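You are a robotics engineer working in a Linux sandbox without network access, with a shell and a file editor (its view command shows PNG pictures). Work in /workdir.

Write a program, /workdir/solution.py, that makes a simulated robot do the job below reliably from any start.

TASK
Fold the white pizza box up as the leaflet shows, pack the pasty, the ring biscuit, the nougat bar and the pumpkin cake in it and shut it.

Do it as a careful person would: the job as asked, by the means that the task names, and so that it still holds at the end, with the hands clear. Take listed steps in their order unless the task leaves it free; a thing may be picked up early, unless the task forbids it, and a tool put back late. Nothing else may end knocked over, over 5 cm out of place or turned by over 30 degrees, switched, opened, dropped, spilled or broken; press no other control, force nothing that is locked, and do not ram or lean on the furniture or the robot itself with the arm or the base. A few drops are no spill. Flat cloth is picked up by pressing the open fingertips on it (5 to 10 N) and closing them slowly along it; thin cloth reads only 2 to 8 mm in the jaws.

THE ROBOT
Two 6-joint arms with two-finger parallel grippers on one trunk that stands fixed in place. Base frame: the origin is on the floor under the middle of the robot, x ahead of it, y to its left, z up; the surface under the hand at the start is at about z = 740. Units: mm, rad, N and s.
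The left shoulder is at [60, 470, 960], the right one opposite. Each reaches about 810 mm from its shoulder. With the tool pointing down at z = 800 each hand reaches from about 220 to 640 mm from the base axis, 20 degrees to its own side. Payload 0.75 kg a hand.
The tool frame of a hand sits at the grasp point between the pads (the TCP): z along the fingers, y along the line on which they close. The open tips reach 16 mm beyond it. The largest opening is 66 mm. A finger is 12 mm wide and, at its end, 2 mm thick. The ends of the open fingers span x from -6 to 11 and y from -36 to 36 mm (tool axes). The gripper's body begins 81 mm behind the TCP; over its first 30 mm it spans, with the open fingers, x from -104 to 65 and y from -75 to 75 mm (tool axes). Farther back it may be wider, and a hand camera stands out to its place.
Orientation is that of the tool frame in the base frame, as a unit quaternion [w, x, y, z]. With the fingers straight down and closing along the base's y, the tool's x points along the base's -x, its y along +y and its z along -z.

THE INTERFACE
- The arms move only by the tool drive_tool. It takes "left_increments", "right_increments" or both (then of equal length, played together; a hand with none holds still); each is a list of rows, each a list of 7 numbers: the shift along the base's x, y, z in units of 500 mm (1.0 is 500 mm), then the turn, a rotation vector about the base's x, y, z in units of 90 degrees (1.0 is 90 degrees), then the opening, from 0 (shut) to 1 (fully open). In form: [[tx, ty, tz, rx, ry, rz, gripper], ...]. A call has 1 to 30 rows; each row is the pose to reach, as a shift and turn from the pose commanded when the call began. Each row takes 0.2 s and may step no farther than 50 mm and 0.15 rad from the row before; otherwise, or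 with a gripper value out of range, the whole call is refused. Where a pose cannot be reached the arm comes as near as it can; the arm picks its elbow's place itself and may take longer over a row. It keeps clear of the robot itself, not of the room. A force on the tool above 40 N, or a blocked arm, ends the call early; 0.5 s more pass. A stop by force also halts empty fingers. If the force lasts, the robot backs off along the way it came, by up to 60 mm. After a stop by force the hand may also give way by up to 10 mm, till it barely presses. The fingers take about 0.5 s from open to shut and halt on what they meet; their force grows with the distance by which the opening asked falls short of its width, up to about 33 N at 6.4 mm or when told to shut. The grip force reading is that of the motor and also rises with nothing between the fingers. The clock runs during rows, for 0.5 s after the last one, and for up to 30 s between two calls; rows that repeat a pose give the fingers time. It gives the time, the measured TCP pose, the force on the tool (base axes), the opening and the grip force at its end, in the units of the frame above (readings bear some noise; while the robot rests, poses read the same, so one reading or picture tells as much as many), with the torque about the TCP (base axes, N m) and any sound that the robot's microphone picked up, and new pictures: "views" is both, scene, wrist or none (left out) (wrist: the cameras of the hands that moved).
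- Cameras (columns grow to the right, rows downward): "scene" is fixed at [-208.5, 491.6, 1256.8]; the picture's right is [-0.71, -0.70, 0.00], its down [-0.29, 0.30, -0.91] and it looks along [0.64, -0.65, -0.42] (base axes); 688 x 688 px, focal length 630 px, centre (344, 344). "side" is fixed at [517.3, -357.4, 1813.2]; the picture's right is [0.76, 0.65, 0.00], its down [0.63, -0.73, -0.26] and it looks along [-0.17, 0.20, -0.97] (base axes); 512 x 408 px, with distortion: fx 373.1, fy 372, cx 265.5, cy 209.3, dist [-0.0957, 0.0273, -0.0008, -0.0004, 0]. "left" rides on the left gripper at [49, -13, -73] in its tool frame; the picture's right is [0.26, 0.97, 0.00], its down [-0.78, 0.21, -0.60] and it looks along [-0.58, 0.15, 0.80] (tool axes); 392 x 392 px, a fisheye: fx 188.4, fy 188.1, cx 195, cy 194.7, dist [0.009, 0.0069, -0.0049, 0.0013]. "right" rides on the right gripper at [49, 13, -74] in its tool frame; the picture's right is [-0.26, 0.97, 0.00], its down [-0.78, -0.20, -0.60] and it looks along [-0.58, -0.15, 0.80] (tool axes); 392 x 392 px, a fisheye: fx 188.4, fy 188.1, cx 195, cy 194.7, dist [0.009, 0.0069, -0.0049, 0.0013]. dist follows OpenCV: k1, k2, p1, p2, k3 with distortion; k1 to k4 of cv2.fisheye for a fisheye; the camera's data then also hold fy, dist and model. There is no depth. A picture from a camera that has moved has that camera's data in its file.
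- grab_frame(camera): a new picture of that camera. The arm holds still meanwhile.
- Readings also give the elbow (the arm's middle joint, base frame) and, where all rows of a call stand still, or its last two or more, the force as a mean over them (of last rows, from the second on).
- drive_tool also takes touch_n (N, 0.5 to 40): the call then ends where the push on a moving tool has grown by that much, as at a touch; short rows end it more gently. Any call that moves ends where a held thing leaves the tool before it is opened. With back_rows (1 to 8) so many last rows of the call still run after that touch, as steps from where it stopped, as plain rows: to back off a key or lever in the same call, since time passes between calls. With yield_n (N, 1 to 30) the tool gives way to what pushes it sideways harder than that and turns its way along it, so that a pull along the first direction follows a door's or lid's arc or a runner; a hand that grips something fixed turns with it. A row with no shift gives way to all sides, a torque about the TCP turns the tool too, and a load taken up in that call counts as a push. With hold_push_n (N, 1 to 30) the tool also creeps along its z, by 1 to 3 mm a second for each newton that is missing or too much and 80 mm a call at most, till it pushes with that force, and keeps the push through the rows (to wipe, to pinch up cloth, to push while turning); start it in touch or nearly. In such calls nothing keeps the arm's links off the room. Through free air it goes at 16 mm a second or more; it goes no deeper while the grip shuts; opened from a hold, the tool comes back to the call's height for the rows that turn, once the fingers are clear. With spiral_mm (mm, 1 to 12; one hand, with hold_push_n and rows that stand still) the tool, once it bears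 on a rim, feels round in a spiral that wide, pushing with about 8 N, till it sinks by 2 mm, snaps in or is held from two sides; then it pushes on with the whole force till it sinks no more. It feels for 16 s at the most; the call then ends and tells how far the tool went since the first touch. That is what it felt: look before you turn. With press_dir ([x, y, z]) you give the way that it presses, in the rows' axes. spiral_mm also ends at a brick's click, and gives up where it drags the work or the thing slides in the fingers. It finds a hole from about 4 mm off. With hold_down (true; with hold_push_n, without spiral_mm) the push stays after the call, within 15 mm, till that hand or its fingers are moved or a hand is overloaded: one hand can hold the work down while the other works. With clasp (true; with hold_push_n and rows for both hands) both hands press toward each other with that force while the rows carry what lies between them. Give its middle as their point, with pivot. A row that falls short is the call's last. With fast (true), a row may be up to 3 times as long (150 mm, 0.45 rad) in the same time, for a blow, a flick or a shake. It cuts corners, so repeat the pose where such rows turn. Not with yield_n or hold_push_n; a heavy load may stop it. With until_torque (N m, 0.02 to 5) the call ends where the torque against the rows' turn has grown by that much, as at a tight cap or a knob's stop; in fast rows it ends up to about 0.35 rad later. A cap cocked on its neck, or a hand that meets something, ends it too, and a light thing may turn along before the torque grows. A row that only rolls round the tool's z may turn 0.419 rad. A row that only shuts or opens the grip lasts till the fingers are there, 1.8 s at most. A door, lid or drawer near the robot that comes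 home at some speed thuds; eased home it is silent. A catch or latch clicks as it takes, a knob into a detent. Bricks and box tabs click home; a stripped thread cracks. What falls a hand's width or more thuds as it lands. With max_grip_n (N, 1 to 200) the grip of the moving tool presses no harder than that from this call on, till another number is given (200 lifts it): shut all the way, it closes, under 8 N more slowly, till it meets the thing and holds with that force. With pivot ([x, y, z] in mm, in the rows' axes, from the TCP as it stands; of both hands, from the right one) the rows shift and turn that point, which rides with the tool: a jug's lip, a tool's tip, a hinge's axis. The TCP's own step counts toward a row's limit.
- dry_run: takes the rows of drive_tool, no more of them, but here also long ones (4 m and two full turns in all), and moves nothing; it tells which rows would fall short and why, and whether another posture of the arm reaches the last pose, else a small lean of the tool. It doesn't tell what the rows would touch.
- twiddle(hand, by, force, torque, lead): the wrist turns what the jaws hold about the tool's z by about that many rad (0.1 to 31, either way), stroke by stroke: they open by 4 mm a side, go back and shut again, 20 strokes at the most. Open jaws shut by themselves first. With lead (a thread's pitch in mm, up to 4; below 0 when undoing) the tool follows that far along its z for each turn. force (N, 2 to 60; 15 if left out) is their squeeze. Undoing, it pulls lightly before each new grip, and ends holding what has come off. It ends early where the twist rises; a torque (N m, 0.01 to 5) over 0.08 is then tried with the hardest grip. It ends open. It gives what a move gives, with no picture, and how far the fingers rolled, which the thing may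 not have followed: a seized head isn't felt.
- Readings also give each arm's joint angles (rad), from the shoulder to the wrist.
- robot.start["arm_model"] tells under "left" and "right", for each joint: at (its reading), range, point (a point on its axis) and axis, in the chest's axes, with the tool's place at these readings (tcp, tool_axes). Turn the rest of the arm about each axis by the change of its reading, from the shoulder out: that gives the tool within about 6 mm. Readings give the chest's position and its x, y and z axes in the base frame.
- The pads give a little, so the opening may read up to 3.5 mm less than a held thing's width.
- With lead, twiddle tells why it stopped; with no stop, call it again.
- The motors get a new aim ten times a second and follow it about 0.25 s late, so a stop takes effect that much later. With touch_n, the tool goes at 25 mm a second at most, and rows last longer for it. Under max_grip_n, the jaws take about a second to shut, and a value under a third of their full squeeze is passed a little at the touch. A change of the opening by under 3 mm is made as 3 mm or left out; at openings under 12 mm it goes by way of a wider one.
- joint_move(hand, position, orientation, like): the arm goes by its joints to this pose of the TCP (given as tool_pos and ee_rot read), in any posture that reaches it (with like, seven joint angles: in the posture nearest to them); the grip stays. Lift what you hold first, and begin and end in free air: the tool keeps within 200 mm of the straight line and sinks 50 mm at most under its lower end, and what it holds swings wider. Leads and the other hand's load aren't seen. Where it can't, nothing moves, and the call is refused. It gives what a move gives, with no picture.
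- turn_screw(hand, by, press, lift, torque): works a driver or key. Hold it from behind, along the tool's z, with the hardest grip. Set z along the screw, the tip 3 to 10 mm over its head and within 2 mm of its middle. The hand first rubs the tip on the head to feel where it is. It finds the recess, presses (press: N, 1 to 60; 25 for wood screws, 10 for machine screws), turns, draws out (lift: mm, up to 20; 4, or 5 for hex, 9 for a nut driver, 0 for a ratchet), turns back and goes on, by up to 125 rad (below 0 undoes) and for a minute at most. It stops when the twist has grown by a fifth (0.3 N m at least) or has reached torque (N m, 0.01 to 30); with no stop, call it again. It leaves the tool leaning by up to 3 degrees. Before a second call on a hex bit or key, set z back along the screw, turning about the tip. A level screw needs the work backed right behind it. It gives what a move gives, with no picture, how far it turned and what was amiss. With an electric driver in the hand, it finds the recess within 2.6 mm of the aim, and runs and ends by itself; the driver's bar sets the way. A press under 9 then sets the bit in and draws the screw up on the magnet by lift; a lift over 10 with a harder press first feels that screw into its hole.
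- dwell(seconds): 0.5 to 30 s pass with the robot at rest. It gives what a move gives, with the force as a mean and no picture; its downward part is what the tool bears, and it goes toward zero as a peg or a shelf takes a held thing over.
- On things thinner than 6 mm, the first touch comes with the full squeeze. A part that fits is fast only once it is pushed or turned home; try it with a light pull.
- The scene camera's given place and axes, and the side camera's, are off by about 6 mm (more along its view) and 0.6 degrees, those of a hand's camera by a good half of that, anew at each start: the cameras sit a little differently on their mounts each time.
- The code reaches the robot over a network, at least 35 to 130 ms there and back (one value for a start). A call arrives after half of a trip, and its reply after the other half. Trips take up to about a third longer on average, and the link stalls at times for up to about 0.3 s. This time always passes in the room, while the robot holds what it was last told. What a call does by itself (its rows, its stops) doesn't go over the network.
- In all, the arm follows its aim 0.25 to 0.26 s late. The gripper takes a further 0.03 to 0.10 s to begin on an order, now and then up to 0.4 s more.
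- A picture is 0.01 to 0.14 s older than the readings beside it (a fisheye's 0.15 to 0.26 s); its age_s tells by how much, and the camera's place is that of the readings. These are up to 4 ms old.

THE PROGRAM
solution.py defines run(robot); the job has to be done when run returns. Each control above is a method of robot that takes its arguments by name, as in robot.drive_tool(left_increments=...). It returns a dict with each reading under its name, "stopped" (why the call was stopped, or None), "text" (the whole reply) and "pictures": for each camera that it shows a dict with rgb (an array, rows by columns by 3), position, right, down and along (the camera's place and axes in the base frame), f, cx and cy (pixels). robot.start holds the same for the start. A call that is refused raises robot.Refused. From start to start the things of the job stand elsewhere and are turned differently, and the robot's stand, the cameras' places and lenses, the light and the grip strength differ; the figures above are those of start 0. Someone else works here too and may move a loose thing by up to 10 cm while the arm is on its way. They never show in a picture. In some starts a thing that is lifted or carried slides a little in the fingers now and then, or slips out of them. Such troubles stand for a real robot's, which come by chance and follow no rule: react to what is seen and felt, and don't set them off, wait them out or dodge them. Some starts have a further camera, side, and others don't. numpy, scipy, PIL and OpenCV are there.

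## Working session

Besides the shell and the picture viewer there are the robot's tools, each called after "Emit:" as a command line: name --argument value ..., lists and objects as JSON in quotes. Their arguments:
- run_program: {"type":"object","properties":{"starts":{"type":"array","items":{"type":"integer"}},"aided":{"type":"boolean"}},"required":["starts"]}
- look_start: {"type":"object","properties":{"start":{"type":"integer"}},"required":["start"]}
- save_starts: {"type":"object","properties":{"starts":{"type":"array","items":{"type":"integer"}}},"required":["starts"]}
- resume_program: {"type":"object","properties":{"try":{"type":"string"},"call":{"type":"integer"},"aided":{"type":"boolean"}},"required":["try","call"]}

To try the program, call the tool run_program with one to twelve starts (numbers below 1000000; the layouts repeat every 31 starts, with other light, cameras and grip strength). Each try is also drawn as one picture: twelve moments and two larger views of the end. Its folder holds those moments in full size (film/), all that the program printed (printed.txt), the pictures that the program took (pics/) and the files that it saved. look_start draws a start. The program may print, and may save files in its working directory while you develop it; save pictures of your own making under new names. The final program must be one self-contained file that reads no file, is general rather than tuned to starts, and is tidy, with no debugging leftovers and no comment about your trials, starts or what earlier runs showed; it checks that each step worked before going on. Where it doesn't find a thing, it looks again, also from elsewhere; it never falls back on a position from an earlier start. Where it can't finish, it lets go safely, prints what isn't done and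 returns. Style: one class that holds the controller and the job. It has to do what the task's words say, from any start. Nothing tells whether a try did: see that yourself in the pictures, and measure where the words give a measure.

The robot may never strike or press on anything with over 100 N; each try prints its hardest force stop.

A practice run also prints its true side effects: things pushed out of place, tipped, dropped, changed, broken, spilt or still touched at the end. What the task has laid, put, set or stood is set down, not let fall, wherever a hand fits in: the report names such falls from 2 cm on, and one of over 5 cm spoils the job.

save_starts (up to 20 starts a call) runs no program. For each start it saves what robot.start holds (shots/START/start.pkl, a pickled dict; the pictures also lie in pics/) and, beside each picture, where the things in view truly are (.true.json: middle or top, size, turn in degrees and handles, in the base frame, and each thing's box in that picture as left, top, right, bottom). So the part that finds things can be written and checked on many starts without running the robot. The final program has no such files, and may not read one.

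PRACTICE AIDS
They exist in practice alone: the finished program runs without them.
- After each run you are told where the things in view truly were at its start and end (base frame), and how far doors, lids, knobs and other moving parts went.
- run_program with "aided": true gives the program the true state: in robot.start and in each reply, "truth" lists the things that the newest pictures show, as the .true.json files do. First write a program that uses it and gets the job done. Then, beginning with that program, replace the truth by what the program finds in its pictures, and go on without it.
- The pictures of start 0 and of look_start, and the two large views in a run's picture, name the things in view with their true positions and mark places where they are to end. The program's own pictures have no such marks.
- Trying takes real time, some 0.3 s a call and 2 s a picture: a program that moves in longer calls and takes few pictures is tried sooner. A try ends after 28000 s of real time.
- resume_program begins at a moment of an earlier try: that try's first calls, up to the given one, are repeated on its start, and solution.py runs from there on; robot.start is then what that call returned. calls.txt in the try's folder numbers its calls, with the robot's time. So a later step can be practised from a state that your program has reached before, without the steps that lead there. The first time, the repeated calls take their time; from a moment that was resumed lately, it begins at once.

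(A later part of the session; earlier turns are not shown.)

```bash
cd /workdir; ls dev | head -80; wc -l solution.py dev/*.py; grep -n "def roll_over" -A70 dev/p_job.py
```

```text
__pycache__
aided_script.txt
base.py
build.sh
cam.py
ctl.py
exp.py
f.sh
fake.py
final.py
foods.pkl
geo.py
har.py
id_004_start1.pkl
id_004_start4.pkl
kin.py
l1.png
lay.py
lint.py
m1.png
m2.png
m3.png
maps.pkl
mont.py
o.sh
old_job.py
ops.py
ov.py
p_ctl.py
p_geo.py
p_job.py
p_plan.py
p_see.py
packer.py
probe_ring.txt
probe_wall.txt
show.py
solution_v1.txt
solution_v2.txt
solution_v3.txt
summ.py
t1.py
t10.py
t11.py
t12.py
t13.py
t14.py
t15.py
t16.py
t17.py
t18.py
t19.py
t2.py
t20.py
t21.py
t22.py
t23.py
t24.py
t25.py
t26.py
t27.py
t28.py
t29.py
t3.py
t30.py
t31.py
t32.py
t33.py
t34.py
t35.py
t36.py
t37.py
t38.py
t39.py
t4.py
t40.py
t41.py
t42.py
t43.py
t44.py
  1982 solution.py
   158 dev/base.py
    17 dev/cam.py
   113 dev/ctl.py
   100 dev/exp.py
    98 dev/fake.py
     9 dev/final.py
    27 dev/geo.py
    93 dev/har.py
    13 dev/kin.py
    21 dev/lay.py
    24 dev/lint.py
    18 dev/mont.py
   375 dev/old_job.py
   106 dev/ops.py
    19 dev/ov.py
   221 dev/p_ctl.py
   836 dev/p_geo.py
   604 dev/p_job.py
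   120 dev/p_plan.py
   250 dev/p_see.py
  2031 dev/packer.py
    12 dev/show.py
    11 dev/summ.py
    21 dev/t1.py
    15 dev/t10.py
    17 dev/t11.py
    13 dev/t12.py
     6 dev/t13.py
    25 dev/t14.py
     7 dev/t15.py
     6 dev/t16.py
    11 dev/t17.py
     9 dev/t18.py
    22 dev/t19.py
    38 dev/t2.py
    31 dev/t20.py
    10 dev/t21.py
    12 dev/t22.py
    14 dev/t23.py
    39 dev/t24.py
    10 dev/t25.py
    26 dev/t26.py
    12 dev/t27.py
    21 dev/t28.py
     9 dev/t29.py
    14 dev/t3.py
     9 dev/t30.py
    44 dev/t31.py
    21 dev/t32.py
    13 dev/t33.py
    13 dev/t34.py
    13 dev/t35.py
    29 dev/t36.py
    19 dev/t37.py
    14 dev/t38.py
    14 dev/t39.py
    18 dev/t4.py
    16 dev/t40.py
    19 dev/t41.py
    19 dev/t42.py
    48 dev/t43.py
    19 dev/t44.py
    22 dev/t45.py
    21 dev/t46.py
     9 dev/t47.py
    12 dev/t48.py
    23 dev/t49.py
     9 dev/t5.py
    59 dev/t50.py
    11 dev/t51.py
    24 dev/t52.py
    46 dev/t53.py
    23 dev/t54.py
    14 dev/t55.py
    29 dev/t56.py
    11 dev/t57.py
    21 dev/t58.py
    19 dev/t59.py
    16 dev/t6.py
    40 dev/t60.py
    17 dev/t7.py
    24 dev/t8.py
    20 dev/t9.py
    15 dev/v.py
    20 dev/vis.py
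  8479 total
186:    def roll_over(self):
187-        """The right hand stands the front wall up, the left one hooks the inner wall down, the right one shuts it."""
188-        name = 'front wall'
189-        self.make_room((0, 50), right={0: [caging(32, -1, OPEN), caging(32, 45, 56), caging(4, 0, 6)]},
190-                       left={0: [hooking(-48, 84, OPEN), hooking(-48, 42, OPEN), hooking(-23, 14, 29)]})
191-        start = min(67 - 51.7 * np.cos(rad(self.angles[name])), 32)
192-        cage, hook = self.on_box(caging), self.on_box(hooking)
193-
194-        def holding(lean, angle, inside=start):
195-            return lean, min(pushing_gap(51.7, inside, angle, lean), OPEN)
196-
197-        def retreat(here, there, z):
198-            way = [(inside, *holding(45, 87, inside), z) for inside in np.linspace(here, there, 5)]
199-            self.follow('right', [cage(*step) for step in way], [step[2] for step in way], press=4 - 2 * z, onward=True)
200-            self.tell(f'back {there} {self.gap("left")}', 'right', name)
201-            return there
202-
203-        self.land('right', lambda z: cage(start - np.clip(0.3 * (z - 8), 0, 10), -1, OPEN, z), OPEN, PRESS, high=100)
204-        self.expect(name, 65, 40)
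205-        self.expect('inner wall', 45, 40)
206-        self.tell('down', 'right', name)
207-        self.work(partial(cage, start), [(-1, OPEN), holding(0, 58), holding(8, 68), holding(22, 76), holding(35, 82),
208-                                         holding(45, 85)], 17, 10)
209-        self.tell('held', 'right', name)
210-        self.hook_down(hook)
211-        back = retreat(start, 36, 0)
212-        while self.gap('left') > 31 and back < 42:        # the edge of the inner wall is caught on the right finger
213-            self.line('left', self.aim['left'], self.gap('left') + 5, hold=2, press=1, onward=True)
214-            back = retreat(back, back + 3, 2)
215-            self.line('left', self.aim['left'], 29, hold=4, press=2, onward=True, max_grip_n=20)
216-            self.tell(f'back again {self.gap("left")}', 'left', name)
217-        self.work(partial(cage, back), [holding(lean, 88, back) for lean in (45, 30, 15, 0)], 10)
218-        self.tell('upright', 'right', name)
219-        steps = ((-27, 18, 40), (-30, 26, 46), (-28, 36, 52), (-24, 48, 54), (-18, 64, 54), (-8, 90, 54), (20, 140, 54))
220-        self.follow('left', [hook(*step) for step in steps], [step[2] for step in steps], onward=True)
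221-        self.park('left')
222-        self.tell('left away', 'right', name)
223-        for inside in (29, 23, 18, 14):
224-            self.line('right', cage(inside, 0, inside + 1.5), inside + 1.5, step=3, hold=1, press=4, onward=True,
225-                      max_grip_n=20)
226-            self.tell(f'a {inside}', 'right', name)
227-        self.click(cage)
228-
229-    def hook_down(self, hook):
230-        """A left fingertip presses the inner wall down and follows it round, but only as far as it has given way."""
231-        self.travel('left', hook(-30, 120, OPEN), OPEN, over=130)
232-        self.line('left', hook(-48, 84, OPEN), learn=True)
233-        self.settle('left', hook(-48, 80, OPEN))
234-        beyond, force = np.zeros(3), 0
235-        for x, z, opening in ((-48, 64, 66), (-48, 52, 66), (-48, 45, 66), (-47, 39, 64), (-45, 33, 59), (-42, 28, 53),
236-                              (-37, 23, 45), (-30, 19, 37), (-25, 16, 31), (-23, 15, 29)):
237-            T = hook(x, z, opening)
238-            for more in (0, 3, 6, 9, 12):
239-                self.line('left', pose(p=beyond) @ T, opening, step=5, hold=1, press=force + more, onward=True,
240-                          max_grip_n=20)
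241-                lag = (self.tool('left') - T)[:3, 3]
242-                beyond[:2], force = np.clip(beyond - 0.5 * lag, -12, 12)[:2], np.clip(1.4 * (lag[2] - 2), 1, 14)
243-                self.tell(f'{x} {z} {force + more:.0f}', 'left', 'front wall')
244-                if lag[2] > 21:
245-                    raise Trouble('the inner wall does not go down')
246-                if lag[2] < 10:
247-                    break
248-
249-    def click(self, cage):
250-        """Squeezes the doubled front wall and rocks it, until its tabs drop into their slots."""
251-        for lean in (0, -3, -6, 0, None, 0, 5, 10, 0, None, 0, -6, 0, None, 0, -9, 0, 7, 0, None):
252-            gap = self.gap('right')
253-            if lean is None:
254-                self.line('right', cage(gap + 5, 0, gap + 8), gap + 8, step=2, hold=3, press=2, onward=True)
255-            else:
256-                T = cage(gap * np.cos(rad(lean)) - 2, lean, gap, max(-gap * np.sin(rad(lean)), 0))
```

```bash
cd /workdir; cmp solution.py dev/solution_v3.txt && echo "solution.py is the tested v3"; python dev/lint.py solution.py; grep -nE "\bopen\(|pickle|np\.load|imread|exec\(|truth" solution.py || echo "no file reads, no use of truth"; grep -nE "^(import|from|class|def run)" solution.py
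```

```text
solution.py is the tested v3
unused const _
unused method __init__
long []
no file reads, no use of truth
6:import re
7:from contextlib import suppress
8:from functools import partial
9:from itertools import product
11:import cv2
12:import numpy as np
13:from scipy.ndimage import map_coordinates
14:from scipy.optimize import least_squares
15:from scipy.spatial.transform import Rotation
839:class Trouble(Exception):
843:class Packer:
1981:def run(robot):
```

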